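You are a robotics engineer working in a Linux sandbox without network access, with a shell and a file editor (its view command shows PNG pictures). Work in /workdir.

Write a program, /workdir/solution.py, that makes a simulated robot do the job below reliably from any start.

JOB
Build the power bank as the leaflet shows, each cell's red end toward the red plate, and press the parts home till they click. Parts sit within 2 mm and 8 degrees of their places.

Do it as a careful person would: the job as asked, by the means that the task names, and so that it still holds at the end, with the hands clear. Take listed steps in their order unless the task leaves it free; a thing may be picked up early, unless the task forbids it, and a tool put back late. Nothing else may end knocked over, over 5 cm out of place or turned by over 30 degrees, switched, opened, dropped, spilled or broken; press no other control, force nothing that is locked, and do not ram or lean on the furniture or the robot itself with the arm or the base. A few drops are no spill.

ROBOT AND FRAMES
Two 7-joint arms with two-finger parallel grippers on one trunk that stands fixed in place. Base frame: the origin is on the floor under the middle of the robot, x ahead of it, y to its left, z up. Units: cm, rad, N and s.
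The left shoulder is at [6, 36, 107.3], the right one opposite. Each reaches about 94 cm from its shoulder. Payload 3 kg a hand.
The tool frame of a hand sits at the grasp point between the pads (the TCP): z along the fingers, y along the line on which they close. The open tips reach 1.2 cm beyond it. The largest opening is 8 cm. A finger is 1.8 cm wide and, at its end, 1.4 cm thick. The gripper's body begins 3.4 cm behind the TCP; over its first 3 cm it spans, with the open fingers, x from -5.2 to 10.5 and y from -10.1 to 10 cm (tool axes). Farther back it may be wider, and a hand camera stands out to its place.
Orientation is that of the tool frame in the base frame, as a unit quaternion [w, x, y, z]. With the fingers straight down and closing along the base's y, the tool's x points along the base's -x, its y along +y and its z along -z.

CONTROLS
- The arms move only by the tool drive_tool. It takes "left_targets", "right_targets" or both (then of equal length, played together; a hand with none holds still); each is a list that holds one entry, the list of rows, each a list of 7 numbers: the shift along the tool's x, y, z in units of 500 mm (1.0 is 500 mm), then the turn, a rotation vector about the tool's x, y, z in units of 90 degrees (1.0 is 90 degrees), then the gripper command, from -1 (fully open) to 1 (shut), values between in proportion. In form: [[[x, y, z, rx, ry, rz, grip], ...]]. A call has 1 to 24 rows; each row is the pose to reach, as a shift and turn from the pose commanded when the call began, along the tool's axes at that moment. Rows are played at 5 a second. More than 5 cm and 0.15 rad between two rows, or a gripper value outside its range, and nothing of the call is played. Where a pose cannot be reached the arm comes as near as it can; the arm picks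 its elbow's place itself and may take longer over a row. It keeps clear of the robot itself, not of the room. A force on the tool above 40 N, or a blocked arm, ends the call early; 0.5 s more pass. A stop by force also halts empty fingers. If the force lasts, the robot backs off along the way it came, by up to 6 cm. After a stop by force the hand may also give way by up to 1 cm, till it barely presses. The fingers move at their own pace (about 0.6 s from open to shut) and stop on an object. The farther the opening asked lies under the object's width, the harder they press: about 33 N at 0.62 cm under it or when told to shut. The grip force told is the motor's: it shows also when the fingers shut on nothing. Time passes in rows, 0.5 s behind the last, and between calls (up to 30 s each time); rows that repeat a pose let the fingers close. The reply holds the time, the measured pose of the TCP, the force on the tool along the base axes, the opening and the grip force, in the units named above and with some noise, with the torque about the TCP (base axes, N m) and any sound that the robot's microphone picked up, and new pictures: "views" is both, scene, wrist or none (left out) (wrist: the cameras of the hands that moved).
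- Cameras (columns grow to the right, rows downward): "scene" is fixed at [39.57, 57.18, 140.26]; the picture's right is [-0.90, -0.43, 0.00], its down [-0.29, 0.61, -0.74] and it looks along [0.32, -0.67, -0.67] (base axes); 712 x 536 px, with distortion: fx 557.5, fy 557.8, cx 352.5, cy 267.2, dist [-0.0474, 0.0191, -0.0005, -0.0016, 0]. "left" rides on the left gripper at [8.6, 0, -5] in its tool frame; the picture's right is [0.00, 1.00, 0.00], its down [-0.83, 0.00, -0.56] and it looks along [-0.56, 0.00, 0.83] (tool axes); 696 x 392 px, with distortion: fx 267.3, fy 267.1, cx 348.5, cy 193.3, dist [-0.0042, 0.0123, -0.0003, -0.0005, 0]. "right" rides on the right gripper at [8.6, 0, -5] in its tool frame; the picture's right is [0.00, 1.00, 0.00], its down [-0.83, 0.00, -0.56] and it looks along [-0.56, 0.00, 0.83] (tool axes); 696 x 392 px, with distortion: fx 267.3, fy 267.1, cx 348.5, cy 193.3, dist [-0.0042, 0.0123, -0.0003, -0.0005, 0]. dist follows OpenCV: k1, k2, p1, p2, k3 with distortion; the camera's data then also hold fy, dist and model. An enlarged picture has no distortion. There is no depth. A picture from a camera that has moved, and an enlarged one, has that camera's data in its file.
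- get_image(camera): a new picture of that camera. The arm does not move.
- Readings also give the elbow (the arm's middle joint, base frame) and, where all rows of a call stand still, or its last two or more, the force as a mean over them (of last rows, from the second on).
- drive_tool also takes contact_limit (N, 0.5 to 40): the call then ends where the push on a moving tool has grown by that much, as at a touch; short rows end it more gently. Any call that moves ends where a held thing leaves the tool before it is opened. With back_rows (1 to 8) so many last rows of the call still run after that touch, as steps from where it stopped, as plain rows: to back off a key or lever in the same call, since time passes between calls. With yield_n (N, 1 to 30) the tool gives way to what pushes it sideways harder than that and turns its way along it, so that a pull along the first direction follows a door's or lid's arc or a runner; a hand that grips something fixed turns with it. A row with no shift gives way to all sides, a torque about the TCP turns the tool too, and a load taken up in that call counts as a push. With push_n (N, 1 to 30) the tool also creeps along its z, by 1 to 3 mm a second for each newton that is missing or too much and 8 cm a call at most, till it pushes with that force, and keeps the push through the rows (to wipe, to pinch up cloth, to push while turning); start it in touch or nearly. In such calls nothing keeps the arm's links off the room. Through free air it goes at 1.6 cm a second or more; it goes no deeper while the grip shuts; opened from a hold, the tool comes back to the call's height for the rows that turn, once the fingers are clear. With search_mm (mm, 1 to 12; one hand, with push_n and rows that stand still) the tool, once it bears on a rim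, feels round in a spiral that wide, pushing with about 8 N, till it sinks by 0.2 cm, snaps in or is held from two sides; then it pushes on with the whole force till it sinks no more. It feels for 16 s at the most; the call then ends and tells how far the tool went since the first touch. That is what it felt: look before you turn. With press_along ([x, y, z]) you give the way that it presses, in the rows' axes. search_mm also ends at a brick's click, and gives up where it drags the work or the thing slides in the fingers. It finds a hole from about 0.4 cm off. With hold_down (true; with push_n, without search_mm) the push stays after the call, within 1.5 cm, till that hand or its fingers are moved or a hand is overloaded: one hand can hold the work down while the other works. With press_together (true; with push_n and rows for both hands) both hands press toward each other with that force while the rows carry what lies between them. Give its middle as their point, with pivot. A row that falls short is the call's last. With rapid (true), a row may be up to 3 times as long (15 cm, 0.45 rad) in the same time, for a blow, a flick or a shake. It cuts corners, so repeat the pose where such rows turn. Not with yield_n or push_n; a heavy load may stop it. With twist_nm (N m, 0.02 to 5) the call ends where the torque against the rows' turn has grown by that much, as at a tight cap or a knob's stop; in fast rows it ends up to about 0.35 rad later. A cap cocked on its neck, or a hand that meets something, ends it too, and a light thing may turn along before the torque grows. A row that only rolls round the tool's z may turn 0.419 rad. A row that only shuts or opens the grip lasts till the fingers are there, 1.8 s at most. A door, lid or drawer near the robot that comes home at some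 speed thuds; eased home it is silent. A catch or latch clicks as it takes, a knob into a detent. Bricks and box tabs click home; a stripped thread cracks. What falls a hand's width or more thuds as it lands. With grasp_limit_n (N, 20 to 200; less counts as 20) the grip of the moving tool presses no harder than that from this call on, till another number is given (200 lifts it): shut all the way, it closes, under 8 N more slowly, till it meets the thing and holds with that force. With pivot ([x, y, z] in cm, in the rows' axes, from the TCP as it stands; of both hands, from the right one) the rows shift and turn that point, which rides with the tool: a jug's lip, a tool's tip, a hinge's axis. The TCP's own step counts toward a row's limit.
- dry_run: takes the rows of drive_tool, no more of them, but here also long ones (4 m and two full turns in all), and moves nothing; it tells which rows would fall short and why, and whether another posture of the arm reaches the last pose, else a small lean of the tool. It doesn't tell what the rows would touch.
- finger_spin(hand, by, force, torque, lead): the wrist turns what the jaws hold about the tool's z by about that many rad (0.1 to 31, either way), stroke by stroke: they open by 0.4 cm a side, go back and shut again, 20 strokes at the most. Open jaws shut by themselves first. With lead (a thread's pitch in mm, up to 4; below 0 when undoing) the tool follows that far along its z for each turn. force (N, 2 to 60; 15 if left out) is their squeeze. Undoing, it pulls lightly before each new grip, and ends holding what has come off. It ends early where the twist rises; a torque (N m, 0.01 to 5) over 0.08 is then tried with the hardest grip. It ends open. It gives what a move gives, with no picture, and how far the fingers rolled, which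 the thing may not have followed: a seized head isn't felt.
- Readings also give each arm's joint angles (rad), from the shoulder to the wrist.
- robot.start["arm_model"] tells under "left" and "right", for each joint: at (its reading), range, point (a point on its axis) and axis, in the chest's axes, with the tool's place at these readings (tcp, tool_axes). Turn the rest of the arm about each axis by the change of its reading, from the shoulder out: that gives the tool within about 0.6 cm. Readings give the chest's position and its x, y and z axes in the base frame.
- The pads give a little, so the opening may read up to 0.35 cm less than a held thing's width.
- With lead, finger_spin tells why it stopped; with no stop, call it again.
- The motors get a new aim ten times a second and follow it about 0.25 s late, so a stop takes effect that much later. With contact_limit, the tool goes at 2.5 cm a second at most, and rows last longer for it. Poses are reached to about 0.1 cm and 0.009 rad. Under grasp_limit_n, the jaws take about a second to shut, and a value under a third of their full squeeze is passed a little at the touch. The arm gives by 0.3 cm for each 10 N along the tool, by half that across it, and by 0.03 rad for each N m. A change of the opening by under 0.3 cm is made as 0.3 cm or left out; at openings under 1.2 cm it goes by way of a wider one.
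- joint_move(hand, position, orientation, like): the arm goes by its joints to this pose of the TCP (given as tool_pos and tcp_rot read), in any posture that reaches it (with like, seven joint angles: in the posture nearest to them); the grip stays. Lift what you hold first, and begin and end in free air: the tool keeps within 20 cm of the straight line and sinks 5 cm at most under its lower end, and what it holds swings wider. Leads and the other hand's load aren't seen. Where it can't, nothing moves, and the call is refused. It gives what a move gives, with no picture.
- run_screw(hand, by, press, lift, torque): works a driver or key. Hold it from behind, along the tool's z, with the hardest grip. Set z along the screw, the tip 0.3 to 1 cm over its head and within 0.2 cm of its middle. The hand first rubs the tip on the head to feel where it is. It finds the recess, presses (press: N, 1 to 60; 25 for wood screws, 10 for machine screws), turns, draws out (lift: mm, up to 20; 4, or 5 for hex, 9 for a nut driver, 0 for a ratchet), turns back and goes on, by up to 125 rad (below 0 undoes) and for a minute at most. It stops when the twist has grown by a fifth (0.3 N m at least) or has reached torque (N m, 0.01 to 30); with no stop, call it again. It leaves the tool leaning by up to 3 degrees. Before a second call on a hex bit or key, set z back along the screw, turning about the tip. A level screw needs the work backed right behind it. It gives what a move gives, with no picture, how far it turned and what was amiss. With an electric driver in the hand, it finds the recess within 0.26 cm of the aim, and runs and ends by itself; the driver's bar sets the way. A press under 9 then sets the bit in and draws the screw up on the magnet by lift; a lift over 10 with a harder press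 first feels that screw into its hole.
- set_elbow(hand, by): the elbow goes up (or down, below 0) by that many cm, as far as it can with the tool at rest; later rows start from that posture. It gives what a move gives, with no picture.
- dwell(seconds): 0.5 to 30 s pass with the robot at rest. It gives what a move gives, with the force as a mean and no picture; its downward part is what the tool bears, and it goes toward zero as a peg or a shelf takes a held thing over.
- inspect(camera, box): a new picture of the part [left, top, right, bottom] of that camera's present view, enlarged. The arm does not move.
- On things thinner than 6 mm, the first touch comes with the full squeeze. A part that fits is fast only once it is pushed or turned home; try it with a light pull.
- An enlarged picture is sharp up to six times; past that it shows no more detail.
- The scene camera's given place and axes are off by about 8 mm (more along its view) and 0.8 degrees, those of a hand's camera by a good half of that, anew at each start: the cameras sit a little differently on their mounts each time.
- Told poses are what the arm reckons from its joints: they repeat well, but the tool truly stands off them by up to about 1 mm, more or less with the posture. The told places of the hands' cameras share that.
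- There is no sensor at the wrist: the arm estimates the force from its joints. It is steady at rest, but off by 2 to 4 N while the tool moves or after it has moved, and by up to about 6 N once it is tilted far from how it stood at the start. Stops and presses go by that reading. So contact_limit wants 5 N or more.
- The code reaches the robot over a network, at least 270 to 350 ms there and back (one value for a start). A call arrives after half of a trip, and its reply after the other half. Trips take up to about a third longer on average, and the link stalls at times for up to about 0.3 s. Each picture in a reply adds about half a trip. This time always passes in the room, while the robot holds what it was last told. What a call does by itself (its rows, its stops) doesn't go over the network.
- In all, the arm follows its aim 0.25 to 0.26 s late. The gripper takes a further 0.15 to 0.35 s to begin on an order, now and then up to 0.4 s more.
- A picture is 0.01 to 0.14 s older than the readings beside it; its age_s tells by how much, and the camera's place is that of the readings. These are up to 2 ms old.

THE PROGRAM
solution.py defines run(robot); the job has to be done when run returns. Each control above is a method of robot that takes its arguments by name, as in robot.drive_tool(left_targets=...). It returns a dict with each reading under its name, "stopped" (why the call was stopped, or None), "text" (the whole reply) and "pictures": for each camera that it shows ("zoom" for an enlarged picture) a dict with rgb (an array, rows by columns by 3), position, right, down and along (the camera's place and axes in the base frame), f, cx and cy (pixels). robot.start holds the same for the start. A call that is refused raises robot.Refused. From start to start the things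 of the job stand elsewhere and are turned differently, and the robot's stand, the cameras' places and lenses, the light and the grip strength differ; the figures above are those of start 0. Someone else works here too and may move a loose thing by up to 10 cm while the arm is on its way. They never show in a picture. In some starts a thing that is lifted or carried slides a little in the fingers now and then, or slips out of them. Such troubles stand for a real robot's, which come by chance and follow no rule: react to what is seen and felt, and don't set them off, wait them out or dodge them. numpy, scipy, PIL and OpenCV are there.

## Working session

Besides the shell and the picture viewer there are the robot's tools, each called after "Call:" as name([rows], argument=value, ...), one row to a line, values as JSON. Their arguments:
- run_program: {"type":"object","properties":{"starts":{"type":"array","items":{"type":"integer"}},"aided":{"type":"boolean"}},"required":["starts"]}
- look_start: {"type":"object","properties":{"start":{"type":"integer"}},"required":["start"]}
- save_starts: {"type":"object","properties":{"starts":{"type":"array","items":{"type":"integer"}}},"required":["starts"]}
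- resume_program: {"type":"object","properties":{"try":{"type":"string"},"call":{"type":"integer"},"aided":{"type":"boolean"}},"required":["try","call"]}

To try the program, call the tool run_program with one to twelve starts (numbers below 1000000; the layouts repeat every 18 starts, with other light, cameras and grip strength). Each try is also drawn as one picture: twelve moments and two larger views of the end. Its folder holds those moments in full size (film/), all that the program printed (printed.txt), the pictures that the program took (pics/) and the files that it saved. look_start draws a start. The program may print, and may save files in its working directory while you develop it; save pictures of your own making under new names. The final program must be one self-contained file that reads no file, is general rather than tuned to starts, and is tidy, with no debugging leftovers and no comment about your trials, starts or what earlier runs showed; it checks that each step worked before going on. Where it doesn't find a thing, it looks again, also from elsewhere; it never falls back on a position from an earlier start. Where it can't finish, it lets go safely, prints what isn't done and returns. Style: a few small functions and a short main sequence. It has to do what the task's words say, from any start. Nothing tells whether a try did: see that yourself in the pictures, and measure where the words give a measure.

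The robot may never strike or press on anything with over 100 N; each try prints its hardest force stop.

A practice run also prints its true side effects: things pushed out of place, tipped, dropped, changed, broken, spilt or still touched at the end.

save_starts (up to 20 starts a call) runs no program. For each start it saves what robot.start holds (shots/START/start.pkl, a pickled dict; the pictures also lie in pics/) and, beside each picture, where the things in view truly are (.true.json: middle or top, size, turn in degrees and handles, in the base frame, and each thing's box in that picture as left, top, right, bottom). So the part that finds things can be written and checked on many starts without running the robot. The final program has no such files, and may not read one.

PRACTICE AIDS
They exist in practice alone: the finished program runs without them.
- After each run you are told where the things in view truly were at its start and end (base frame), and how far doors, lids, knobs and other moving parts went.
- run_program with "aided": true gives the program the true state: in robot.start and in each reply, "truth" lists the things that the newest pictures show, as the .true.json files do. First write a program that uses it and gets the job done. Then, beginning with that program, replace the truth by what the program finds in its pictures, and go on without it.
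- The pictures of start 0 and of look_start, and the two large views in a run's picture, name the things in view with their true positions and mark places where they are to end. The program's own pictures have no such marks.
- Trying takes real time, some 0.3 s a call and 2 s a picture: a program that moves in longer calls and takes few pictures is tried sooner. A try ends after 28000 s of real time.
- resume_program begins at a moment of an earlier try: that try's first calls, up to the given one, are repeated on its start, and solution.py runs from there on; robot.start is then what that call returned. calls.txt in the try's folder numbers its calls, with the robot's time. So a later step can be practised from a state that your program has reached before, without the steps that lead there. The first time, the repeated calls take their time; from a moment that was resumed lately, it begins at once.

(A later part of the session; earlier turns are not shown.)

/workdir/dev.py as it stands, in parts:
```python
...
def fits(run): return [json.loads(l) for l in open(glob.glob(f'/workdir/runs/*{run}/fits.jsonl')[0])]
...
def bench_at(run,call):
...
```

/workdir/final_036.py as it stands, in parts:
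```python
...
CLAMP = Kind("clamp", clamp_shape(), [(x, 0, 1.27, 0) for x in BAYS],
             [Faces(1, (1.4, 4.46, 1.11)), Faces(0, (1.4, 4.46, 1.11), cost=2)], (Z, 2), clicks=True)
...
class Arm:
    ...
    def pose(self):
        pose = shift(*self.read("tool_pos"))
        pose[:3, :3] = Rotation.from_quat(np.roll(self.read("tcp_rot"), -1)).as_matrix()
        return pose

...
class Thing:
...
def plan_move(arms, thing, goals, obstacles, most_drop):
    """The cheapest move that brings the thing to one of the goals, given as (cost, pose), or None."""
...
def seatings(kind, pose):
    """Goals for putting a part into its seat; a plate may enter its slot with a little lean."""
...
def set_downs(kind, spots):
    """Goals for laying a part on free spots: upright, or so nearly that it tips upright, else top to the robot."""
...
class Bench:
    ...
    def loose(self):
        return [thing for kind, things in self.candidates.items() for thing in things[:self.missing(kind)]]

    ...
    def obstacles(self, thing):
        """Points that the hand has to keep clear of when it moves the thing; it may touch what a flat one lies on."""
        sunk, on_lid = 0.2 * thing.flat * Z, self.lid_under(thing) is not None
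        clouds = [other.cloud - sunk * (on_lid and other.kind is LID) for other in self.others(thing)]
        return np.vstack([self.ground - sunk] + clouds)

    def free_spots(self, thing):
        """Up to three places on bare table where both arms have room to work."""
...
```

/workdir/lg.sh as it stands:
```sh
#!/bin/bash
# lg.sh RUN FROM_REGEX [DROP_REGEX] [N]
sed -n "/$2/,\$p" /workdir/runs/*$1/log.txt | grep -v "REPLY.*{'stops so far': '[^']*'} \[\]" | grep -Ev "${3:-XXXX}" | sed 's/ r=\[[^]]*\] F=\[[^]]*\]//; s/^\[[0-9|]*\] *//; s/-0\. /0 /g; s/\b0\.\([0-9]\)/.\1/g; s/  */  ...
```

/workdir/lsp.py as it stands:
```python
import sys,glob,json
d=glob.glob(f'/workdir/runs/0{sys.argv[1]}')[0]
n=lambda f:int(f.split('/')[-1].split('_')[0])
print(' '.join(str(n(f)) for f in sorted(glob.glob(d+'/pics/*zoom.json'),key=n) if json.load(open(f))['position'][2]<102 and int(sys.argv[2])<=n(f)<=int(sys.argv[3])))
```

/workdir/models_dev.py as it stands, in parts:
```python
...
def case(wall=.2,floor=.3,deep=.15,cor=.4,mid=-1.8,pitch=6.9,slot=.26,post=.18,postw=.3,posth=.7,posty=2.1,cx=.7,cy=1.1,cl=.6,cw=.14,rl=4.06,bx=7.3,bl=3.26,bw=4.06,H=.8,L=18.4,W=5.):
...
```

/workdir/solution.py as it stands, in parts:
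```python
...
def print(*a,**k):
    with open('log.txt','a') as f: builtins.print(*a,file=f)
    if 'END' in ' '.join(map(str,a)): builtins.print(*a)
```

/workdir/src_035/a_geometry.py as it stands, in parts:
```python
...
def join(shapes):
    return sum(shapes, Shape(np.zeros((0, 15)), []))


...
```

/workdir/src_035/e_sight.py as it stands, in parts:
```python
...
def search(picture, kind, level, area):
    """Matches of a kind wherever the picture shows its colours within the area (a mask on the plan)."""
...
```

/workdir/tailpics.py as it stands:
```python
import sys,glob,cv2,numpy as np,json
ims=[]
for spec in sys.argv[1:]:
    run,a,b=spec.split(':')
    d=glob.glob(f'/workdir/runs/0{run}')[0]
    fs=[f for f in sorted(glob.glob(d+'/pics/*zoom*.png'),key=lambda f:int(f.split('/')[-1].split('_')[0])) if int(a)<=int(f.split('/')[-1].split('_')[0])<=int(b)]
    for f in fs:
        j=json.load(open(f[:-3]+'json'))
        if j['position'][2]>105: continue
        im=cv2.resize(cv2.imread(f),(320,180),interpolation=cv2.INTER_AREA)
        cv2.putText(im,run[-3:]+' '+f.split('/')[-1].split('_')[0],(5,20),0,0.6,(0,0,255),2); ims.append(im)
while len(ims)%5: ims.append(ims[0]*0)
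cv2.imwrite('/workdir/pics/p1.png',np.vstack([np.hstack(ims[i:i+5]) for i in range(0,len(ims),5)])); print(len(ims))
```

```bash
cd /workdir && ./lg.sh 37_start165 "PART clamp 10" "unwind" 16 | cut -c1-200; python3 lsp.py 36_start165 380 620; python3 tailpics.py 36_start165:455:560
```

```text
PART clamp 10 call 439
examine(.88) up=[-.03 .01 1.] clamp p[87, 88] s=.86 dw=[.22 .02 -.11] r=[.7 1.7 -.3] true_err=[.02 -.01 .03]
plan clamp at [64.62 -4.11 75.53] left cost=7.5 w=1.4 g=[0 0 1.58] pitch=[1. -0.] drop=.0 goal=[54.83 -.57 76.8] up=1.00 (1.4s)
pick clamp p[89] s=.94 dw=[-.1 -.03 .03] r=[-.6 -.4 .2] true_err=[-.08 -.04 .06]
feel <genexpr> #448 from [0. .01 1.79] end [-.03 -.02 .06] gap=2.06
REPLY 450 stopped in row 3 (left hand): the held thing left the tool; the commanded pose i {} []
Trying again: the clamp is not in the hand
SURVEY p 93 level 74.98 case [55.43 .88 75.38] lid .87@39,-11 | cell | cradle .42@46,-13 | board .72@48,-15 | clamp .60@65,-4 | minus plate | plus plate | meter .82@64,-1
PART clamp 10 call 477
examine(.60) up=[.01 0 1.] clamp p[94, 95] s=.88 dw=[.01 -.08 -.06] r=[.3 -1. .1] true_err=[-.01 .01 .04]
plan clamp at [64.59 -4.29 75.54] right cost=7.3 w=1.4 g=[0 0 1.58] pitch=[0 0.] drop=.0 goal=[54.92 -.67 76.8] up=1.00 (1.7s)
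pick clamp p[96] s=.98 dw=[-.06 .04 .03] r=[.1 .3 .1] true_err=[-.07 .05 .07]
feel <genexpr> #486 from [.01 .05 1.84] end [.03 -.02 .02] gap=2.04
held clamp p[97] s=.63 dw=[-.07 .05 .02] r=[-1.2 .1 -.2] true_err=[-.07 -.02 -.08]
track case p[97] s=.76 dw=[.06 .03 .02] r=[0. -.1 .1] true_err=[.09 0. 0.]
held clamp p[98] s=.62 dw=[-.01 .01 0.] r=[-.2 0. .3] true_err=[-.06 0. -.11]
390 392 397 399 402 409 413 433 436 438 440 442 448 451 468 470 472 474 477 485 488 496 499 509 511 513 515 517 551 553 555 562 565 572 574 585 587 589 591 593 599 602 619
20
```

View /workdir/pics/p1.png

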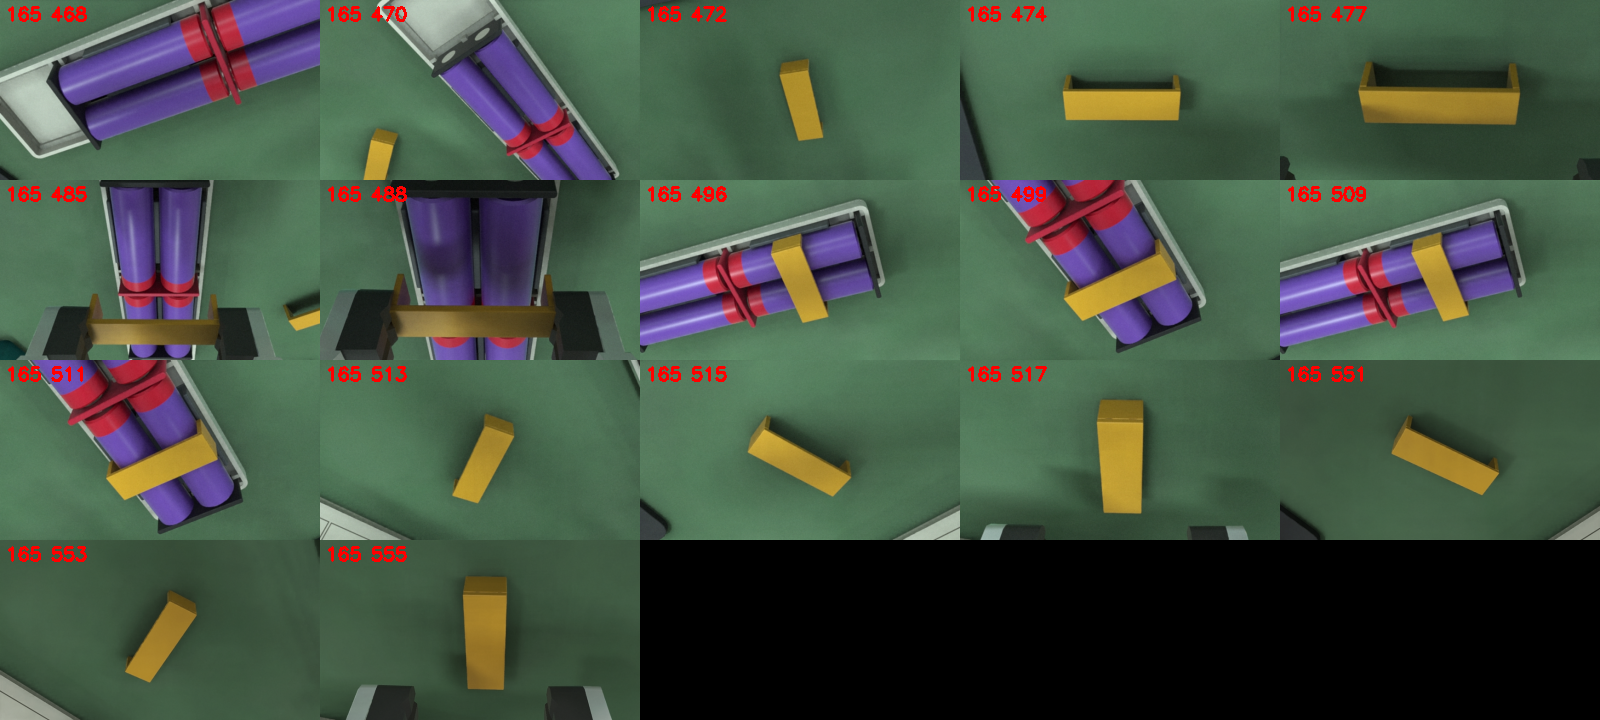

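```bash
cd /workdir && python3 - <<'E'
L=[l.split() for l in open('runs/036_start165/calls.txt')]
seq=[];t0=0
for l in L:
    n,t,k=int(l[0]),float(l[1]),l[3]
    if len(l)>4: print(l)
    if k=='drive_tool': seq.append((n,t-t0))
    elif k=='inspect':
        if len(seq)>=5: print(seq[0][0],' '.join(f'{d:.1f}' for _,d in seq))
        seq=[]
    t0=t
E
grep -h "stops so far\|force" runs/030_start151/log.txt | head -5 | cut -c1-250; grep -B3 -A3 "REPLY.*force" runs/030_start151/log.txt | cut -c1-200; grep -l "REPLY.*force" runs/0[23]*/log.txt
```

```text
72 2.4 3.1 2.2 2.1 4.9 2.4
82 2.4 1.9 1.8 2.5 2.2 1.8 3.5 2.6 2.8 1.8 1.8 1.9 1.5 1.9 3.4
106 2.4 3.1 2.1 2.0 4.5
115 2.6 2.6 4.7 1.9 4.7 1.9 2.1 1.8 3.1 1.9 2.4 3.1 1.9 1.8 1.9 1.9 1.5 1.8 3.3
143 2.2 2.8 2.3 2.0 4.3
152 2.6 2.8 2.3 1.8 4.9 1.0 2.5 2.6 1.9 1.9 1.8 1.9 1.4 1.9 3.6
176 2.3 3.0 2.1 2.1 5.0 1.9
186 3.6 4.7 1.8 2.1 1.9 4.8 1.0 2.5 2.6 1.8 1.9 1.9 1.8 1.5 1.8 3.3
211 2.4 2.8 2.3 2.0 4.8 1.1
221 2.6 1.8 1.9 2.3 4.6 1.8 2.5 1.8 4.8 1.1 2.4 2.5 1.8 1.9 1.9 1.9 1.4 2.1 3.3
250 2.3 3.0 2.0 2.1 5.0 2.6
260 2.8 2.8 2.2 1.9 4.8 1.1 2.4 2.9 1.9 1.9 1.8 1.9 1.4 1.9 3.5
315 2.3 2.9 2.2 2.1 4.9 3.3
325 2.9 2.9 1.8 2.0 1.8 2.0 1.9 4.8 1.1 2.4 3.2 1.8 1.9 1.9 1.8 1.4 1.9 3.6
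355 2.4 3.1 2.3 2.0 4.9 2.0
365 2.9 2.0 1.8 2.9 2.0 1.8 1.8 2.1 1.9 4.9 1.0 2.5 2.7 1.9 1.9 1.8 1.5 1.9 4.3
393 2.4 2.8 2.1 2.0 4.4
402 3.1 2.8 2.2 1.9 4.8 1.3 2.4 3.0 1.8 1.9 1.9 1.8 1.4 1.9 4.3
426 2.3 3.1 1.8 2.2 2.1 4.8 2.1
437 3.2 1.9 1.9 2.8 2.2 1.8 4.5
447 8.3 2.0 2.4 2.3 1.8 1.9 1.5 1.8 4.5
465 2.4 2.8 2.3 1.3 3.9 2.3 1.8 1.5 1.5 3.5
501 2.4 3.0 2.0 2.0 5.0 2.5
511 3.1 2.9 2.2 1.9 4.8 1.5
520 7.1 1.1 2.4 2.4 1.9 1.9 1.4 1.9 3.3
538 2.5 3.1 2.2 2.1 4.3
547 3.3 1.9 1.9 2.7 2.2 1.9 3.1 2.5 2.9 1.8 1.9 1.8 1.4 1.9 3.3
571 2.3 3.1 2.3 2.1 4.8 1.6 3.2 2.1 1.8 3.5
586 2.4 2.8 2.4 2.1 4.8 3.0 3.3 2.6 1.9 4.9
602 2.3 2.9 2.2 2.1 4.3
611 3.2 1.9 1.9 2.2 2.3 1.9 3.2
621 7.7 1.1 2.5 2.9 1.9 1.8 1.8 1.9 1.8 1.9 1.5 1.9 3.3
643 2.3 2.9 2.1 2.0 4.9 1.6 3.3 2.1 1.8 4.2
658 2.4 2.8 2.3 2.1 4.8 3.5
668 3.5 2.1 1.9 5.0 1.4
676 7.6 1.0 2.6 2.5 1.9 1.8 1.5 1.8 3.3
694 2.4 2.8 2.3 2.1 5.0 1.7
704 2.3 3.6 2.1 1.9 3.3
712 7.9 1.0 2.5 3.0 1.9 1.9 1.4 1.8 4.0
730 2.3 2.9 2.2 2.1 4.9 1.7
740 3.8 1.9 2.1 2.1 1.8 4.3
749 8.5 1.1 2.4 2.6 1.9 1.8 1.5 1.9 2.7
767 2.5 3.0 2.2 2.1 5.0 3.7
777 6.3 2.0 1.8 2.1 1.9 2.2 1.9 4.8
795 2.4 3.0 1.9 2.2 2.0 3.5
805 6.1 1.9 1.8 2.0 2.4 1.9 5.5 1.6
816 8.3 1.0 2.5 2.2 1.9 1.8 1.4 2.1 2.7
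[174|222]    REPLY 89 stopped in row 3 (right hand): the force on the tool passed its limit at 40 N (t {} []
[150|199]   feel lower #78 from [0.   0.02 0.87] end [ 0.01 -0.03  0.06] r=[-0.  -0.3 -0.3] F=[0.8 0.5 2.1] gap=0.19
[160|206]   feel press_home #82 from [-0.05  0.04  1.52] end [ 0.1  -0.02  0.08] r=[ 0.3 -0.2  0.2] F=[ 0.8 -0.1  0.6] gap=0.0
[163|209]   feel press_home #83 from [ 0.1  -0.02  1.28] end [0.   0.06 0.73] r=[ 0.   0.3 -0. ] F=[1.8 0.1 1. ] gap=0.0
[174|222]    REPLY 89 stopped in row 3 (right hand): the force on the tool passed its limit at 40 N (t {} []
[174|222]   press #89 F=[7.9, 17.4, 22.7, 22.6, 23.8, 0.9] moved [-0.02 -0.09 -0.04]
[183|233]   track case p[20] s=0.85 dw=[ 0.05 -0.04  0.02] r=[0. 0. 0.] 
[183|233]   track case p[21] s=0.79 dw=[-0.15  0.09 -0.02] r=[ 0. -0. -0.] 
runs/020_start93/log.txt
runs/020_start99/log.txt
runs/022_start101/log.txt
runs/022_start104/log.txt
runs/022_start108/log.txt
runs/024_start91/log.txt
runs/028_start129/log.txt
runs/028_start132/log.txt
runs/028_start133/log.txt
runs/029_start137/log.txt
runs/029_start138/log.txt
runs/029_start140/log.txt
runs/029_start141/log.txt
runs/030_start145/log.txt
runs/030_start146/log.txt
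runs/030_start151/log.txt
```

```bash
cd /workdir && for f in $(grep -l "REPLY.*force" runs/0[23]*/log.txt); do echo "== $f"; grep -A1 "REPLY.*force" $f | sed 's/^\[[0-9|]*\] *//; s/-0\. /0 /g; s/\b0\.\([0-9]\)/.\1/g; s/  */ /g; s/\[ /[/g; s/ \]/]/g'| cut -c1-230 | head -6; done
```

```text
== runs/020_start93/log.txt
REPLY 86 stopped in row 5 (left hand): the force on the tool passed its limit at 40 N (th {} []
feel press_home #86 from [-.03 .05 1.25] end [-.08 -.02 .72] r=[-.4 -.1 .2] F=[1.5 -1.4 2.7] gap=.0
== runs/020_start99/log.txt
REPLY 229 stopped in row 2 (left hand): the force on the tool passed its limit at 40 N (th {} []
press #229 F=[.5] moved [-.04 .01 0.]
--
REPLY 714 stopped in row 6 (right hand): the force on the tool changed by as much as was a {'heard': 'snap'} []
feel press_home #714 from [.01 -.05 1.2] end [.04 -.03 .73] r=[.1 0. .2] F=[.9 1.6 1.6] gap=.0
== runs/022_start101/log.txt
REPLY 239 stopped in row 3 (left hand): the force on the tool passed its limit at 40 N (th {} []
press #239 F=[8.0, 13.8, 19.6, 24.5, 1.6] moved [-.07 .1 .02]
== runs/022_start104/log.txt
REPLY 892 stopped in row 9 (right hand): the force on the tool changed by as much as was a {'heard': 'snap'} []
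feel press_home #892 from [.05 -.03 1.15] end [.07 .02 .84] r=[-.2 -.3 .2] F=[.4 .1 -.3] gap=.0
== runs/022_start108/log.txt
REPLY 866 stopped in row 9 (right hand): the force on the tool changed by as much as was a {'heard': 'snap'} []
feel press_home #866 from [0 .03 1.22] end [.06 -.05 .78] r=[0. -.1 .2] F=[-.9 -1.7 .2] gap=.0
== runs/024_start91/log.txt
REPLY 726 stopped in row 10 (right hand): the force on the tool changed by as much as was {'heard': 'snap'} []
feel press_home #726 from [.02 .02 1.19] end [.03 -.01 .83] r=[-.1 0 .2] F=[-.4 -1.1 2.1] gap=.0
== runs/028_start129/log.txt
REPLY 583 stopped in row 10 (right hand): the force on the tool changed by as much as was {'heard': 'snap'} []
feel press_home #583 from [-.06 .05 1.17] end [.05 .03 .71] r=[0. .2 .2] F=[2. -.7 0.] gap=.0
--
REPLY 743 stopped in row 8 (right hand): the force on the tool changed by as much as was a {'heard': 'snap'} []
feel press_home #743 from [-.03 .05 1.21] end [.02 .04 .83] r=[0. -.4 -.2] F=[-.1 -.5 .7] gap=.0
== runs/028_start132/log.txt
REPLY 771 stopped in row 9 (right hand): the force on the tool changed by as much as was a {'heard': 'snap'} []
feel press_home #771 from [.01 0. 1.22] end [.05 .05 .82] r=[-.1 .1 0] F=[-.6 2.1 1.5] gap=.0
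== runs/028_start133/log.txt
REPLY 553 stopped in row 11 (right hand): the force on the tool changed by as much as was {'heard': 'snap'} []
feel press_home #553 from [.04 0. 1.21] end [-.01 .03 .73] r=[.1 -.3 .1] F=[.2 1.3 1.3] gap=.0
== runs/029_start137/log.txt
REPLY 553 stopped in row 10 (right hand): the force on the tool changed by as much as was {'heard': 'snap'} []
feel press_home #553 from [.05 .04 1.22] end [.1 .06 .73] r=[-.2 -.1 0] F=[.3 1.1 .9] gap=.0
--
REPLY 724 stopped in row 12 (right hand): the force on the tool changed by as much as was {'heard': 'snap'} []
feel press_home #724 from [.08 .03 1.26] end [.09 0. .72] r=[0. -.2 .2] F=[.5 .9 .8] gap=.0
== runs/029_start138/log.txt
REPLY 700 stopped in row 10 (right hand): the force on the tool changed by as much as was {'heard': 'snap'} []
feel press_home #700 from [.02 0. 1.21] end [.04 .08 .7] r=[0. -.2 0.] F=[1.2 -.2 2.6] gap=.0
== runs/029_start140/log.txt
REPLY 517 stopped in row 10 (left hand): the force on the tool changed by as much as was a {'heard': 'snap'} []
feel press_home #517 from [.02 0 1.22] end [.05 -.03 .74] r=[-.1 0. .1] F=[0. -1.4 2.5] gap=.0
--
REPLY 683 stopped in row 9 (right hand): the force on the tool changed by as much as was a {'heard': 'snap'} []
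feel press_home #683 from [-.02 .03 1.19] end [-.01 .05 .89] r=[.1 -.1 .3] F=[-.6 -.6 .6] gap=.0
== runs/029_start141/log.txt
REPLY 572 stopped in row 10 (left hand): the force on the tool changed by as much as was a {'heard': 'snap'} []
feel press_home #572 from [.06 -.05 1.2] end [.08 -.01 .71] r=[-.1 -.2 0.] F=[-1.3 -1.5 .2] gap=.0
== runs/030_start145/log.txt
REPLY 791 stopped in row 9 (right hand): the force on the tool changed by as much as was a {'heard': 'snap'} []
feel press_home #791 from [.03 0. 1.18] end [.08 -.01 .81] r=[-.1 -.2 -.2] F=[-.9 -.6 .6] gap=.0
== runs/030_start146/log.txt
REPLY 543 stopped in row 12 (right hand): the force on the tool changed by as much as was {'heard': 'snap'} []
feel press_home #543 from [-.04 -.04 1.24] end [.08 .05 .67] r=[-.1 -.2 -.1] F=[-.2 .3 -.9] gap=.0
== runs/030_start151/log.txt
REPLY 89 stopped in row 3 (right hand): the force on the tool passed its limit at 40 N (t {} []
press #89 F=[7.9, 17.4, 22.7, 22.6, 23.8, .9] moved [-.02 -.09 -.04]
```

```bash
cd /workdir && cat > solution.py <<'E'
def run(robot):
    print({k: v for k, v in robot.start.items() if 'stop' in k or 'time' in k})
E
```

```text
(no output)
```

Call:
resume_program(try="036_start165", call=243)

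```text
start 165: the program ran to its end; ended at 545 s after 0 calls; force stops 0; side effects: none; picture: runs/038_start165/film.png
truly, at the start (base frame, cm): power bank case middle [55.4, 0.8, 75.4], turned -109.0 degrees; minus plate middle [64.7, 26.4, 76.3], turned -95.0 degrees; plus plate middle [64.4, 22.2, 76.3], turned -95.0 degrees; minus plate middle [64.0, 18.0, 76.3], turned -95.0 degrees; cell cradle middle [77.8, 27.2, 75.5], turned 158.0 degrees; lithium cell middle [42.6, 29.8, 76.3], turned 100.0 degrees; lithium cell middle [48.1, 14.6, 76.1], turned 75.0 degrees; cell cradle middle [45.4, 5.7, 75.5], turned 45.0 degrees; lithium cell middle [63.8, 33.5, 75.9], turned 25.0 degrees; lithium cell middle [68.0, 7.2, 75.9], turned 86.0 degrees; control board middle [48.1, -15.1, 76.6], turned -95.0 degrees; cell clamp middle [57.3, 35.8, 75.5], turned -6.0 degrees; cell clamp middle [64.6, -4.1, 75.5], turned -74.0 degrees; charge meter middle [63.7, -17.3, 76.0], turned 8.0 degrees; switch block middle [60.6, -23.6, 75.9], turned 178.0 degrees; power bank lid middle [39.4, -11.1, 75.9], turned -91.0 degrees
truly, at the end (base frame, cm): power bank case middle [55.3, 0.7, 75.4], turned -109.0 degrees; minus plate middle [53.7, -4.1, 76.1], turned -109.0 degrees; plus plate middle [55.8, 2.4, 76.1], turned -109.0 degrees; minus plate middle [58.0, 8.9, 76.1], turned -109.0 degrees; cell cradle middle [56.9, 5.6, 75.7], turned 72.0 degrees; lithium cell middle [48.1, 14.6, 76.1], turned 75.0 degrees; cell cradle middle [54.8, -0.8, 75.7], turned 71.0 degrees; lithium cell middle [63.8, 33.5, 75.9], turned 25.0 degrees; lithium cell middle [68.0, 7.2, 75.9], turned 86.0 degrees; control board middle [48.1, -15.1, 76.6], turned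 -95.0 degrees; cell clamp middle [57.3, 35.8, 75.5], turned -6.0 degrees; cell clamp middle [64.6, -4.1, 75.5], turned -74.0 degrees; charge meter middle [63.7, -17.3, 76.0], turned 8.0 degrees; switch block middle [60.6, -23.6, 75.9], turned 178.0 degrees; power bank lid middle [39.4, -11.1, 75.9], turned -91.0 degrees; meter window middle [60.9, -15.5, 76.2], turned -95.0 degrees
{'stopped': None, 'time_s': 544.8}
```

Call:
resume_program(try="036_start165", call=826)

```text
start 165: the program ran to its end; ended at 2006 s after 0 calls; force stops 1, the hardest at 76 N; side effects: none; picture: runs/039_start165/film.png
truly, at the start (base frame, cm): power bank case middle [55.4, 0.8, 75.4], turned -109.0 degrees; minus plate middle [64.7, 26.4, 76.3], turned -95.0 degrees; plus plate middle [64.4, 22.2, 76.3], turned -95.0 degrees; minus plate middle [64.0, 18.0, 76.3], turned -95.0 degrees; cell cradle middle [77.8, 27.2, 75.5], turned 158.0 degrees; lithium cell middle [42.6, 29.8, 76.3], turned 100.0 degrees; lithium cell middle [48.1, 14.6, 76.1], turned 75.0 degrees; cell cradle middle [45.4, 5.7, 75.5], turned 45.0 degrees; lithium cell middle [63.8, 33.5, 75.9], turned 25.0 degrees; lithium cell middle [68.0, 7.2, 75.9], turned 86.0 degrees; control board middle [48.1, -15.1, 76.6], turned -95.0 degrees; cell clamp middle [57.3, 35.8, 75.5], turned -6.0 degrees; cell clamp middle [64.6, -4.1, 75.5], turned -74.0 degrees; charge meter middle [63.7, -17.3, 76.0], turned 8.0 degrees; switch block middle [60.6, -23.6, 75.9], turned 178.0 degrees; power bank lid middle [39.4, -11.1, 75.9], turned -91.0 degrees
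truly, at the end (base frame, cm): power bank case middle [55.4, 0.8, 75.4], turned -108.0 degrees; minus plate middle [53.8, -4.0, 76.1], turned -108.0 degrees; plus plate middle [56.0, 2.5, 76.1], turned -108.0 degrees; minus plate middle [58.0, 9.0, 76.1], turned -108.0 degrees; cell cradle middle [56.9, 5.8, 75.7], turned 72.0 degrees; lithium cell middle [55.9, -1.0, 76.2], turned 73.0 degrees; cell cradle middle [54.9, -0.7, 75.7], turned 72.0 degrees; lithium cell middle [53.9, -0.3, 76.2], turned 72.0 degrees; lithium cell middle [58.0, 5.5, 76.2], turned -108.0 degrees; control board middle [53.2, -6.0, 75.7], turned -107.0 degrees; cell clamp middle [54.9, -0.8, 76.8], turned 73.0 degrees; charge meter middle [54.0, -5.6, 76.5], turned 74.0 degrees; power bank lid middle [55.4, 0.8, 76.7], turned -108.0 degrees; meter window middle [54.1, -5.6, 77.7], turned 73.0 degrees; button cap middle [52.0, -5.0, 77.7], turned -2.0 degrees; black parts mat middle [53.7, -17.6, 75.5], turned -95.0 degrees
{'stopped': None, 'time_s': 2005.3, 'stops so far': '1, the hardest at 76 N'}
```

Call:
resume_program(try="036_start165", call=418)

```text
start 165: the program ran to its end; ended at 968 s after 0 calls; force stops 0; side effects: none; picture: runs/040_start165/film.png
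truly, at the start (base frame, cm): power bank case middle [55.4, 0.8, 75.4], turned -109.0 degrees; minus plate middle [64.7, 26.4, 76.3], turned -95.0 degrees; plus plate middle [64.4, 22.2, 76.3], turned -95.0 degrees; minus plate middle [64.0, 18.0, 76.3], turned -95.0 degrees; cell cradle middle [77.8, 27.2, 75.5], turned 158.0 degrees; lithium cell middle [42.6, 29.8, 76.3], turned 100.0 degrees; lithium cell middle [48.1, 14.6, 76.1], turned 75.0 degrees; cell cradle middle [45.4, 5.7, 75.5], turned 45.0 degrees; lithium cell middle [63.8, 33.5, 75.9], turned 25.0 degrees; lithium cell middle [68.0, 7.2, 75.9], turned 86.0 degrees; control board middle [48.1, -15.1, 76.6], turned -95.0 degrees; cell clamp middle [57.3, 35.8, 75.5], turned -6.0 degrees; cell clamp middle [64.6, -4.1, 75.5], turned -74.0 degrees; charge meter middle [63.7, -17.3, 76.0], turned 8.0 degrees; switch block middle [60.6, -23.6, 75.9], turned 178.0 degrees; power bank lid middle [39.4, -11.1, 75.9], turned -91.0 degrees
truly, at the end (base frame, cm): power bank case middle [55.2, 0.6, 75.4], turned -108.0 degrees; minus plate middle [53.6, -4.2, 76.1], turned -108.0 degrees; plus plate middle [55.8, 2.3, 76.1], turned -108.0 degrees; minus plate middle [58.0, 8.8, 76.1], turned -109.0 degrees; cell cradle middle [56.9, 5.6, 75.7], turned 71.0 degrees; lithium cell middle [55.9, 5.9, 76.2], turned -109.0 degrees; lithium cell middle [55.8, -1.3, 76.2], turned 72.0 degrees; cell cradle middle [54.7, -0.9, 75.7], turned 71.0 degrees; lithium cell middle [53.6, -0.6, 76.2], turned 71.0 degrees; lithium cell middle [57.8, 5.2, 76.2], turned -109.0 degrees; control board middle [48.1, -15.1, 76.6], turned -95.0 degrees; cell clamp middle [57.3, 35.8, 75.5], turned -6.0 degrees; cell clamp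 middle [64.6, -4.1, 75.5], turned -74.0 degrees; charge meter middle [63.7, -17.3, 76.0], turned 8.0 degrees; switch block middle [60.6, -23.6, 75.9], turned 178.0 degrees; power bank lid middle [39.4, -11.1, 75.9], turned -91.0 degrees
{'stopped': None, 'time_s': 968.0}
```

Call:
resume_program(try="036_start165", call=636)

```text
start 165: the program ran to its end; ended at 1501 s after 0 calls; force stops 1, the hardest at 76 N; side effects: none; picture: runs/041_start165/film.png
truly, at the start (base frame, cm): power bank case middle [55.4, 0.8, 75.4], turned -109.0 degrees; minus plate middle [64.7, 26.4, 76.3], turned -95.0 degrees; plus plate middle [64.4, 22.2, 76.3], turned -95.0 degrees; minus plate middle [64.0, 18.0, 76.3], turned -95.0 degrees; cell cradle middle [77.8, 27.2, 75.5], turned 158.0 degrees; lithium cell middle [42.6, 29.8, 76.3], turned 100.0 degrees; lithium cell middle [48.1, 14.6, 76.1], turned 75.0 degrees; cell cradle middle [45.4, 5.7, 75.5], turned 45.0 degrees; lithium cell middle [63.8, 33.5, 75.9], turned 25.0 degrees; lithium cell middle [68.0, 7.2, 75.9], turned 86.0 degrees; control board middle [48.1, -15.1, 76.6], turned -95.0 degrees; cell clamp middle [57.3, 35.8, 75.5], turned -6.0 degrees; cell clamp middle [64.6, -4.1, 75.5], turned -74.0 degrees; charge meter middle [63.7, -17.3, 76.0], turned 8.0 degrees; switch block middle [60.6, -23.6, 75.9], turned 178.0 degrees; power bank lid middle [39.4, -11.1, 75.9], turned -91.0 degrees
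truly, at the end (base frame, cm): power bank case middle [55.3, 0.7, 75.4], turned -108.0 degrees; minus plate middle [53.7, -4.1, 76.1], turned -108.0 degrees; plus plate middle [55.8, 2.4, 76.1], turned -108.0 degrees; minus plate middle [58.0, 9.0, 76.1], turned -108.0 degrees; cell cradle middle [56.9, 5.7, 75.7], turned 72.0 degrees; lithium cell middle [55.9, 6.0, 76.2], turned -108.0 degrees; lithium cell middle [55.8, -1.2, 76.2], turned 72.0 degrees; cell cradle middle [54.8, -0.8, 75.7], turned 72.0 degrees; lithium cell middle [53.7, -0.5, 76.2], turned 72.0 degrees; lithium cell middle [57.9, 5.5, 76.2], turned -108.0 degrees; control board middle [53.0, -6.1, 75.7], turned -108.0 degrees; cell clamp middle [56.9, 5.7, 76.8], turned -108.0 degrees; cell clamp middle [54.8, -0.8, 76.8], turned 72.0 degrees; charge meter middle [63.7, -17.3, 76.0], turned 8.0 degrees; switch block middle [52.0, -5.1, 76.5], turned 74.0 degrees; power bank lid middle [39.4, -11.1, 75.9], turned -91.0 degrees
{'stopped': None, 'time_s': 1500.4, 'stops so far': '1, the hardest at 76 N', '4.09 times; it has an f, cx and cy of its own': ''}
```

```bash
cd /workdir && cat > solution.py <<'E'
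def run(robot):
    print({k: v for k, v in robot.start.items() if 'stop' in k or 'gap' in k or 'force' in k or 'pos' in k})
E
```

```text
(no output)
```

Call:
resume_program(try="036_start165", call=468)

```text
start 165: the program ran to its end; ended at 1093 s after 0 calls; force stops 1, the hardest at 76 N; side effects: pb clamp1 is still touched; picture: runs/042_start165/film.png
truly, at the start (base frame, cm): power bank case middle [55.4, 0.8, 75.4], turned -109.0 degrees; minus plate middle [64.7, 26.4, 76.3], turned -95.0 degrees; plus plate middle [64.4, 22.2, 76.3], turned -95.0 degrees; minus plate middle [64.0, 18.0, 76.3], turned -95.0 degrees; cell cradle middle [77.8, 27.2, 75.5], turned 158.0 degrees; lithium cell middle [42.6, 29.8, 76.3], turned 100.0 degrees; lithium cell middle [48.1, 14.6, 76.1], turned 75.0 degrees; cell cradle middle [45.4, 5.7, 75.5], turned 45.0 degrees; lithium cell middle [63.8, 33.5, 75.9], turned 25.0 degrees; lithium cell middle [68.0, 7.2, 75.9], turned 86.0 degrees; control board middle [48.1, -15.1, 76.6], turned -95.0 degrees; cell clamp middle [57.3, 35.8, 75.5], turned -6.0 degrees; cell clamp middle [64.6, -4.1, 75.5], turned -74.0 degrees; charge meter middle [63.7, -17.3, 76.0], turned 8.0 degrees; switch block middle [60.6, -23.6, 75.9], turned 178.0 degrees; power bank lid middle [39.4, -11.1, 75.9], turned -91.0 degrees
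truly, at the end (base frame, cm): power bank case middle [55.2, 0.7, 75.4], turned -108.0 degrees; minus plate middle [53.6, -4.1, 76.1], turned -108.0 degrees; plus plate middle [55.8, 2.4, 76.1], turned -108.0 degrees; minus plate middle [58.0, 9.0, 76.1], turned -108.0 degrees; cell cradle middle [56.9, 5.7, 75.7], turned 71.0 degrees; lithium cell middle [55.9, 6.0, 76.2], turned -109.0 degrees; lithium cell middle [55.8, -1.2, 76.2], turned 72.0 degrees; cell cradle middle [54.7, -0.8, 75.7], turned 71.0 degrees; lithium cell middle [53.6, -0.5, 76.2], turned 71.0 degrees; lithium cell middle [57.9, 5.4, 76.2], turned -109.0 degrees; control board middle [48.1, -15.1, 76.6], turned -95.0 degrees; cell clamp middle [56.9, 5.7, 76.8], turned -108.0 degrees; cell clamp middle [64.8, -4.3, 75.5], turned -74.0 degrees; charge meter middle [63.7, -17.3, 76.0], turned 8.0 degrees; switch block middle [60.6, -23.6, 75.9], turned 178.0 degrees; power bank lid middle [39.4, -11.1, 75.9], turned -91.0 degrees
{'stopped': 'stopped in row 3 (left hand): the force on the tool passed its limit at 76 N (the readings are from after the stop); the commanded pose is now the measured one', 'left_tool_pos': [64.46, -4.12, 77.31], 'left_contact_force': [-2.3, -0.2, -0.1], 'left_finger_gap': 0.0, 'left_gripper_force': 24.4, 'right_tool_pos': [36.12, -47.94, 106.55], 'right_contact_force': [1.5, -0.2, 0.3], 'right_finger_gap': 8.0, 'right_gripper_force': 0.0, 'chest position': [0.02, 0.01, 107.3], 'stops so far': '1, the hardest at 76 N', 'stopped in row 3 (left hand)': 'the force on the tool passed its limit at 76 N (the readings are from after the stop); the commanded pose is now the measured one'}
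```

```bash
cd /workdir && cp final_036.py solution.py && python3 - <<'E'
from dev import *
b=bench_at('37_start165',439)
f=[f for f in fits('37_start165') if f['pics']==[87,88]][0]
t=[x for x in b.loose() if x.kind is CLAMP][0]; t.pose=np.array(f['pose'])
for x in b.loose(): print(x.kind.name,x.place,round(x.score,2))
ob=b.obstacles(t); near=ob[np.linalg.norm((ob-t.place)[:,:2],axis=1)<12]
hi=near[near[:,2]>b.level+3]; print(len(near),len(hi),hi[np.linalg.norm((hi-t.place)[:,:2],axis=1).argmin()] if len(hi) else '')
print(b.leaflet[b.leaflet[:,2]<b.level+1][::4])
for faces in CLAMP.faces:
    k=copy.copy(CLAMP); k.faces=[faces]; tt=Thing(k,t.pose)
    m=plan_move(b.arms,tt,seatings(k,b.case.pose@CLAMP.seats[1]),ob,0)
    print(m and (m.cost,m.grasp[:3,3],m.width))
m=plan_move(b.arms,t,set_downs(CLAMP,b.free_spots(t)),ob,.3); print(m.cost,m.grasp[:3,3],m.width)
E
grep -h "  plan .* cost=" runs/0{28,29,30,37}*/log.txt | awk '{ if ($3=="minus"||$3=="plus") k="plate"; else k=$3; match($0,/w=[0-9.]*/); w=substr($0,RSTART,RLENGTH); match($0,/cost=[0-9.]*/); c=substr($0,RSTART+5,RLENGTH-5); n[k" "w]++; s[k" "w]=s[k" "w]" "int(c+.5)} END {for (q in n) print q, n[q], substr(s[q],1,200)}' | sort
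```

```text
lid [ 39.148 -11.133  75.274] 0.78
board [ 48.096 -15.101  76.677] 0.8
clamp [64.619 -4.112 75.534] 0.88
meter [ 63.652 -17.228  75.733] 0.85
window [ 60.884 -15.434  76.219] 0.8
switch [ 60.488 -23.651  75.496] 0.67
button [ 60.354 -21.053  76.282] 0.89
13124 699 [73.    -4.    78.072]
[[ 72.    -25.     75.574]
 [ 72.    -21.     75.688]
 [ 72.    -17.     75.802]
 [ 72.    -13.     75.916]]
None
(np.float64(8.465044339502075), array([-0.   , -0.   ,  1.576]), 1.4)
4.651627048592029 [-0.    -0.     1.106] 1.4
board w=3.3 26  8 6 6 6 6 6 6 7 6 6 6 6 6 6 6 6 6 8 6 7 6 6 6 8 6 6
button w=1.2 27  7 7 7 7 9 7 7 8 8 7 8 8 8 8 9 11 8 7 8 11 7 8 8 8 7 7 8
cell w=1.84 5  12 8 19 12 13
cell w=6.5 109  6 7 6 6 6 7 6 6 6 7 6 6 6 6 6 6 6 6 6 6 7 6 6 6 6 7 6 6 8 8 8 6 6 6 6 8 7 7 7 6 11 7 7 6 6 6 6 6 6 6 7 6 8 6 6 6 6 7 6 9 7 7 6 6 8 8 8 7 7 8 6 7 6 6 7 7 6 6 6 8 6 6 6 6 6 6 6 6 6 6 6 6 6 6 6 7 6 7 6 
clamp w=1.4 14  8 10 18 8 7 10 14 8 10 18 9 8 7 10
clamp w=4.46 47  3 3 2 2 1 2 2 2 2 1 2 2 2 1 5 2 3 7 1 1 4 6 4 5 4 3 7 2 3 1 2 2 2 1 2 3 2 2 2 2 2 2 1 1 1 1 1
cradle w=0.28 57  3 14 7 3 3 3 3 3 3 3 3 3 3 3 3 3 3 3 3 4 3 4 3 3 3 9 3 3 4 9 3 5 3 5 4 3 4 3 15 3 7 3 3 3 3 3 3 3 3 3 3 7 3 3 3 3 3
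cradle w=4.46 1  4
lid w=5 26  4 1 1 1 1 1 1 2 1 1 1 2 1 1 1 1 8 3 1 3 1 1 1 2 1 1
meter w=1.3 27  5 5 5 19 5 5 5 5 5 5 5 5 5 6 6 5 5 5 5 5 19 5 5 5 6 5 5
meter w=1.6 6  18 19 21 19 19 19
meter w=2.2 27  5 14 7 6 6 6 5 6 6 6 6 8 7 8 6 7 6 6 6 14 6 7 7 6 6 15 6
plate w=0.24 80  2 2 2 2 2 2 2 2 2 2 2 2 2 3 3 2 2 2 2 2 3 5 4 2 2 2 2 2 2 5 4 2 2 2 2 2 2 2 2 2 2 2 2 3 3 2 4 6 4 3 4 3 2 2 2 2 2 2 2 2 2 2 2 2 2 2 3 2 2 2 2 2 2 2 2 2 2 2 2 2
plate w=4.26 5  10 24 9 10 9
switch w=1 60  7 2 3 7 2 7 8 3 7 2 3 7 2 5 2 3 7 2 7 2 19 7 2 22 7 2 8 2 9 2 18 2 8 2 20 3 7 2 8 2 3 7 2 8 2 6 2 7 2 8 2 8 2 7 2 7 2 7 2 4
switch w=1.61 6  25 28 24 28 24 27
window w=1.6 26  8 8 8 8 8 8 8 8 10 8 8 12 9 10 13 8 9 8 8 8 8 8 8 8 6 6
window w=2.5 43  4 4 4 3 4 3 4 4 4 4 4 4 3 4 4 4 4 3 4 4 3 4 4 4 4 4 4 4 4 4 4 4 4 4 3 4 4 3 3 3 3 15 7
```

```bash
cd /workdir && grep -h "  plan .* cost=" runs/0{20,22,24,28,29,30,37}*/log.txt | python3 -c "
import sys,re,collections
C=collections.defaultdict(collections.Counter)
for l in sys.stdin:
    m=re.search(r'plan (.*) at .* w=([\d.]+) g=\[(.*?)\]',l); g=[abs(float(x)) for x in m[3].split()]
    C[m[1].split()[-1],m[2]]['%.1f,%.1f,%.2f'%tuple(g)]+=1
for k in sorted(C):
    if k[0]!='cell': print(k,dict(C[k].most_common(9)))
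"; grep -A7 "plan clamp.*w=1.4 g=.*1.[456]" runs/0{20,22,24,28,29,30}*/log.txt | grep -E "plan|left the tool|Trying|held" | sed 's/log.txt.\[[0-9|]*\] *//; s/-0\. /0 /g; s/\b0\.\([0-9]\)/.\1/g; s/  */ /g; s/\[ /[/g; s/ \]/]/g' | cut -c6-130 | head -30; cat t_plan.py
```

```text
('board', '3.3') {'0.9,0.0,1.51': 42, '0.9,0.0,1.52': 2}
('button', '1.2') {'0.0,0.0,1.14': 35, '0.1,0.3,1.20': 2, '0.3,0.0,1.20': 2, '0.0,0.0,1.20': 2, '0.3,0.1,1.20': 1, '0.1,0.0,1.25': 1, '0.1,0.2,1.23': 1, '0.1,0.1,1.23': 1}
('clamp', '1.4') {'0.0,0.0,1.58': 9, '0.0,0.1,1.55': 4, '0.0,1.9,1.58': 3, '0.0,0.1,1.49': 3, '0.0,0.2,1.43': 3, '0.0,0.1,1.51': 2}
('clamp', '4.46') {'0.0,0.0,0.96': 37, '0.3,0.0,1.06': 16, '0.1,0.0,1.16': 6, '0.0,0.0,1.11': 6, '0.1,0.0,1.01': 2, '0.3,0.0,1.21': 1, '0.3,0.0,0.96': 1, '0.5,0.0,1.08': 1, '0.2,0.0,1.20': 1}
('cradle', '0.28') {'0.0,0.0,1.09': 75, '0.1,0.0,1.14': 10, '0.2,0.0,1.20': 5, '0.3,0.0,1.19': 5, '0.3,0.0,1.09': 2, '1.4,0.0,1.45': 2, '1.2,0.0,1.19': 2, '1.8,0.0,1.25': 1, '1.3,0.0,1.33': 1}
('cradle', '4.46') {'0.0,0.0,1.44': 2}
('lid', '5') {'0.0,0.0,0.72': 28, '0.1,0.0,0.78': 7, '0.1,0.0,0.98': 4, '0.0,0.0,0.92': 3, '0.5,0.0,1.28': 1, '0.7,0.0,1.16': 1, '0.2,0.0,0.85': 1}
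('meter', '1.3') {'0.0,0.0,1.70': 37, '0.0,0.8,0.80': 5, '0.0,0.2,1.65': 4, '0.0,1.0,0.13': 3, '0.0,1.0,0.43': 3, '0.0,0.7,1.15': 2, '0.0,1.0,0.57': 1}
('meter', '1.6') {'1.1,0.6,0.00': 3, '0.9,0.1,0.00': 2, '1.3,0.2,0.00': 1, '1.1,0.1,0.00': 1, '1.2,0.3,0.00': 1, '0.8,0.0,0.00': 1, '1.1,0.0,0.00': 1, '1.0,0.3,0.00': 1}
('meter', '2.2') {'1.0,0.0,0.58': 24, '1.0,0.0,0.42': 5, '1.3,0.0,0.42': 5, '0.0,0.0,1.76': 4, '0.9,0.0,0.86': 4, '1.2,0.0,0.68': 2, '1.4,0.0,0.28': 2, '1.6,0.0,0.33': 2, '0.9,0.0,0.51': 2}
('plate', '0.24') {'0.0,0.0,1.65': 87, '0.0,0.2,1.56': 28, '0.0,0.4,1.60': 18, '0.0,0.6,1.51': 7, '0.0,0.9,1.52': 2, '0.0,0.0,1.75': 1}
('plate', '4.26') {'0.3,0.0,1.35': 4, '1.1,0.0,0.00': 1, '0.3,0.0,1.15': 1}
('switch', '1') {'0.0,0.0,0.96': 40, '0.0,1.1,0.44': 31, '0.0,1.1,0.52': 4, '0.0,1.2,0.51': 4, '0.0,0.1,0.86': 4, '0.0,1.6,0.09': 3, '0.0,0.0,1.11': 3, '0.0,1.1,0.20': 2, '0.0,1.3,0.56': 2}
('switch', '1.61') {'0.0,0.9,0.00': 3, '0.1,1.1,0.00': 3, '0.0,1.0,0.00': 1, '0.0,1.1,0.00': 1}
('window', '1.6') {'0.0,0.0,1.15': 36, '0.0,0.2,1.20': 2, '0.0,0.0,1.21': 1}
('window', '2.5') {'0.0,0.0,1.08': 41, '0.0,0.0,1.15': 6, '0.9,0.0,1.09': 1}
020_start100/plan clamp at [68.85 8.36 75.12] left cost=7.1 w=1.4 g=[0 0 1.58] pitch=[0 -0.] drop=.0 goal=[51.5 9.55 76.44] u
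020_start100/held clamp p[97] s=.93 dw=[.04 -.03 0] r=[-.2 .5 -.1] true_err=[.06 .03 .01]
020_start100/held clamp p[98] s=.93 dw=[0 .03 0] r=[0. .2 .1] true_err=[-.01 .06 0]
020_start78/plan clamp at [71.25 -1.87 73.63] left cost=18.4 w=1.4 g=[0. -1.9 1.58] pitch=[0 -0.] drop=.0 goal=[59.01 .16 74.
020_start78/held clamp p[97] s=.95 dw=[0. 0 0.] r=[-.1 -.1 .1] true_err=[-.03 .01 .04]
020_start78/held clamp p[98] s=.95 dw=[.01 .02 0.] r=[.1 0. .1] true_err=[-.01 .03 .08]
020_start85/plan clamp at [79.66 6.41 74.07] left cost=10.8 w=1.4 g=[0. -.13 1.51] pitch=[-23. -23.] drop=.0 goal=[67.82 8.5 
020_start85/held clamp p[84] s=.52 dw=[0. -.08 -.01] r=[-.5 0. .7] true_err=[-.06 -.01 .13]
020_start85/held clamp p[85] s=.49 dw=[.02 .01 0.] r=[0. .3 -.4] true_err=[-.03 .01 .05]
020_start85/plan clamp at [84.75 15.17 74.08] left cost=11.6 w=1.4 g=[0 .05 1.49] pitch=[-30. -30.] drop=.0 goal=[67.51 1.61 
020_start85/held clamp p[93] s=.74 dw=[-.01 -.06 0.] r=[-.1 .3 0] true_err=[-.06 -.07 .14]
020_start85/held clamp p[94] s=.70 dw=[.01 .02 -.13] r=[-.9 .4 -.3] true_err=[-.06 -.04 .11]
020_start93/plan clamp at [64.61 -4.18 74.33] left cost=7.6 w=1.4 g=[0 0 1.58] pitch=[1. -0.] drop=.0 goal=[54.79 -1.04 75.64
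020_start93/held clamp p[90] s=.87 dw=[.04 -.03 -.12] r=[-.4 -.3 .1] true_err=[-.05 -.08 -.06]
020_start93/held clamp p[91] s=.87 dw=[.03 .01 0.] r=[.1 -.4 -.1] true_err=[0 -.04 -.05]
020_start95/plan clamp at [75.18 -4.66 74.95] right cost=10.0 w=1.4 g=[0. -.1 1.55] pitch=[-8. -8.] drop=.0 goal=[61.98 8.17 
020_start95/held clamp p[88] s=.94 dw=[-.01 .04 -.01] r=[-.1 .2 -.3] true_err=[-.1 .08 -.03]
020_start95/held clamp p[89] s=.93 dw=[.01 -.02 0] r=[.1 -.2 0] true_err=[-.12 .02 -.04]
022_start108/plan clamp at [85.8 -5.19 74.95] right cost=13.9 w=1.4 g=[0. .21 1.43] pitch=[38. 37.] drop=.0 goal=[68.94 -13.7
022_start108/held clamp p[145] s=.90 dw=[.02 .06 0.] r=[-.4 .4 -.2] true_err=[.13 .01 .16]
022_start108/held clamp p[146] s=.89 dw=[-.01 -.02 0.] r=[.1 .1 0.] true_err=[.1 0. .09]
024_start108/plan clamp at [85.85 -5.18 74.97] right cost=13.9 w=1.4 g=[0. .21 1.43] pitch=[38. 37.] drop=.0 goal=[68.91 -13.
024_start108/held clamp p[100] s=.92 dw=[-.04 .01 0] r=[-.4 .3 -.3] true_err=[.12 .12 .14]
024_start108/held clamp p[101] s=.90 dw=[-.01 -.05 0.] r=[-.1 .1 0] true_err=[.06 .03 .09]
024_start85/plan clamp at [79.67 6.4 74.05] left cost=9.9 w=1.4 g=[0. -.13 1.51] pitch=[-22. -22.] drop=.0 goal=[67.76 8.46 7
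024_start85/held clamp p[84] s=.66 dw=[.01 0. -.01] r=[-1.7 0. -.3] true_err=[-.02 -.06 .11]
024_start85/held clamp p[85] s=.73 dw=[0. 0. -.01] r=[.9 .1 .1] true_err=[-.01 -.03 .11]
024_start85/plan clamp at [84.73 15.18 74.08] left cost=11.7 w=1.4 g=[0 .05 1.49] pitch=[-30. -30.] drop=.0 goal=[67.45 1.59 
024_start85/held clamp p[93] s=.60 dw=[0 .02 -.01] r=[-.6 .2 .4] true_err=[-.04 -.03 .1]
024_start85/held clamp p[94] s=.59 dw=[0 -.02 0.] r=[.1 0. 0.] true_err=[-.03 -.01 .05]
from dev import *
import pickle,sys,time
from multiprocessing import Pool
B=pickle.load(open('benches.pkl','rb'))
def arm(name,side):
    a=Arm.__new__(Arm); a.name,a.side,a.shoulder,a.shunned=name,side,np.array([6,36*side,107.3]),[]; a.pose=lambda:shift(50,0,90); return a
def bench(r):
    b=Bench.__new__(Bench); vars(b).update(B[r]); b.case=Thing(CASE,b.case); b.fitted=[]
    b.candidates={KINDS[k]:[Thing(KINDS[k],*t) for t in v] for k,v in b.candidates.items()}; b.arms=[arm('left',1),arm('right',-1)]
    tr=json.load(open(r+'/truth.json'))
    for k,v in b.candidates.items():
        c=np.array([t['centre'] for t in tr if k.name in t['name']])
        if len(c):
            v[:]=[t for t in v if np.linalg.norm(c-t.place,axis=1).min()<1]
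            for t in v: t.pose=t.pose.copy(); t.pose[:3,3]=c[np.linalg.norm(c-t.place,axis=1).argmin()]
    return b
def one(r):
    b=bench(r); o=[]; tm=0
    for kind in STEPS:
        for seat in kind.seats:
            for n in range(4):
                th=b.candidates[kind][:1]
                th=([x for u in [b.case]+th for x in b.loose() if x.kind.radius<u.kind.radius and u.spans(x.place)]+th)[0]
                t0=time.time(); ob=b.obstacles(th)
                d=th.kind is kind and plan_move(b.arms,th,seatings(kind,b.case.pose@seat),ob,kind.drop)
                m=d or plan_move(b.arms,th,set_downs(th.kind,b.free_spots(th)),ob,.3); tm=max(tm,time.time()-t0)
                if not m: o.append(th.kind.name[:4]+':NONE'); break
                p=np.degrees(np.arcsin([(th.pose@m.grasp)[2,0],(m.goal@m.grasp)[2,0]]))
                o.append(f"{th.kind.name[:3]}:{m.cost:.0f}"+(f"w{m.width}" if m.width!=th.kind.faces[0].size[th.kind.faces[0].axis] else '')+(f"p{p[0]:.0f}/{p[1]:.0f}" if abs(p).max()>10 else '')+(f"d{m.drop*10:.0f}" if m.drop else '')+('' if d else f'>{m.goal[2,2]:.2f}'))
                if d: break
                th.pose=max(th.kind.rests,key=lambda q:max(np.trace((q@t)[:3,:3].T@m.goal[:3,:3]) for t in th.kind.twins)); th.pose=shift(*m.goal[:2,3],b.level)@th.pose
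            b.candidates[kind].pop(0); b.fitted.append((kind,seat))
    print(r[-2:],f'{tm:.0f}s',*o,flush=True)
if __name__=='__main__':
    with Pool(2) as p: p.map(one,[r for r in B if not sys.argv[1:] or r[-2:] in sys.argv[1:]],1)
```

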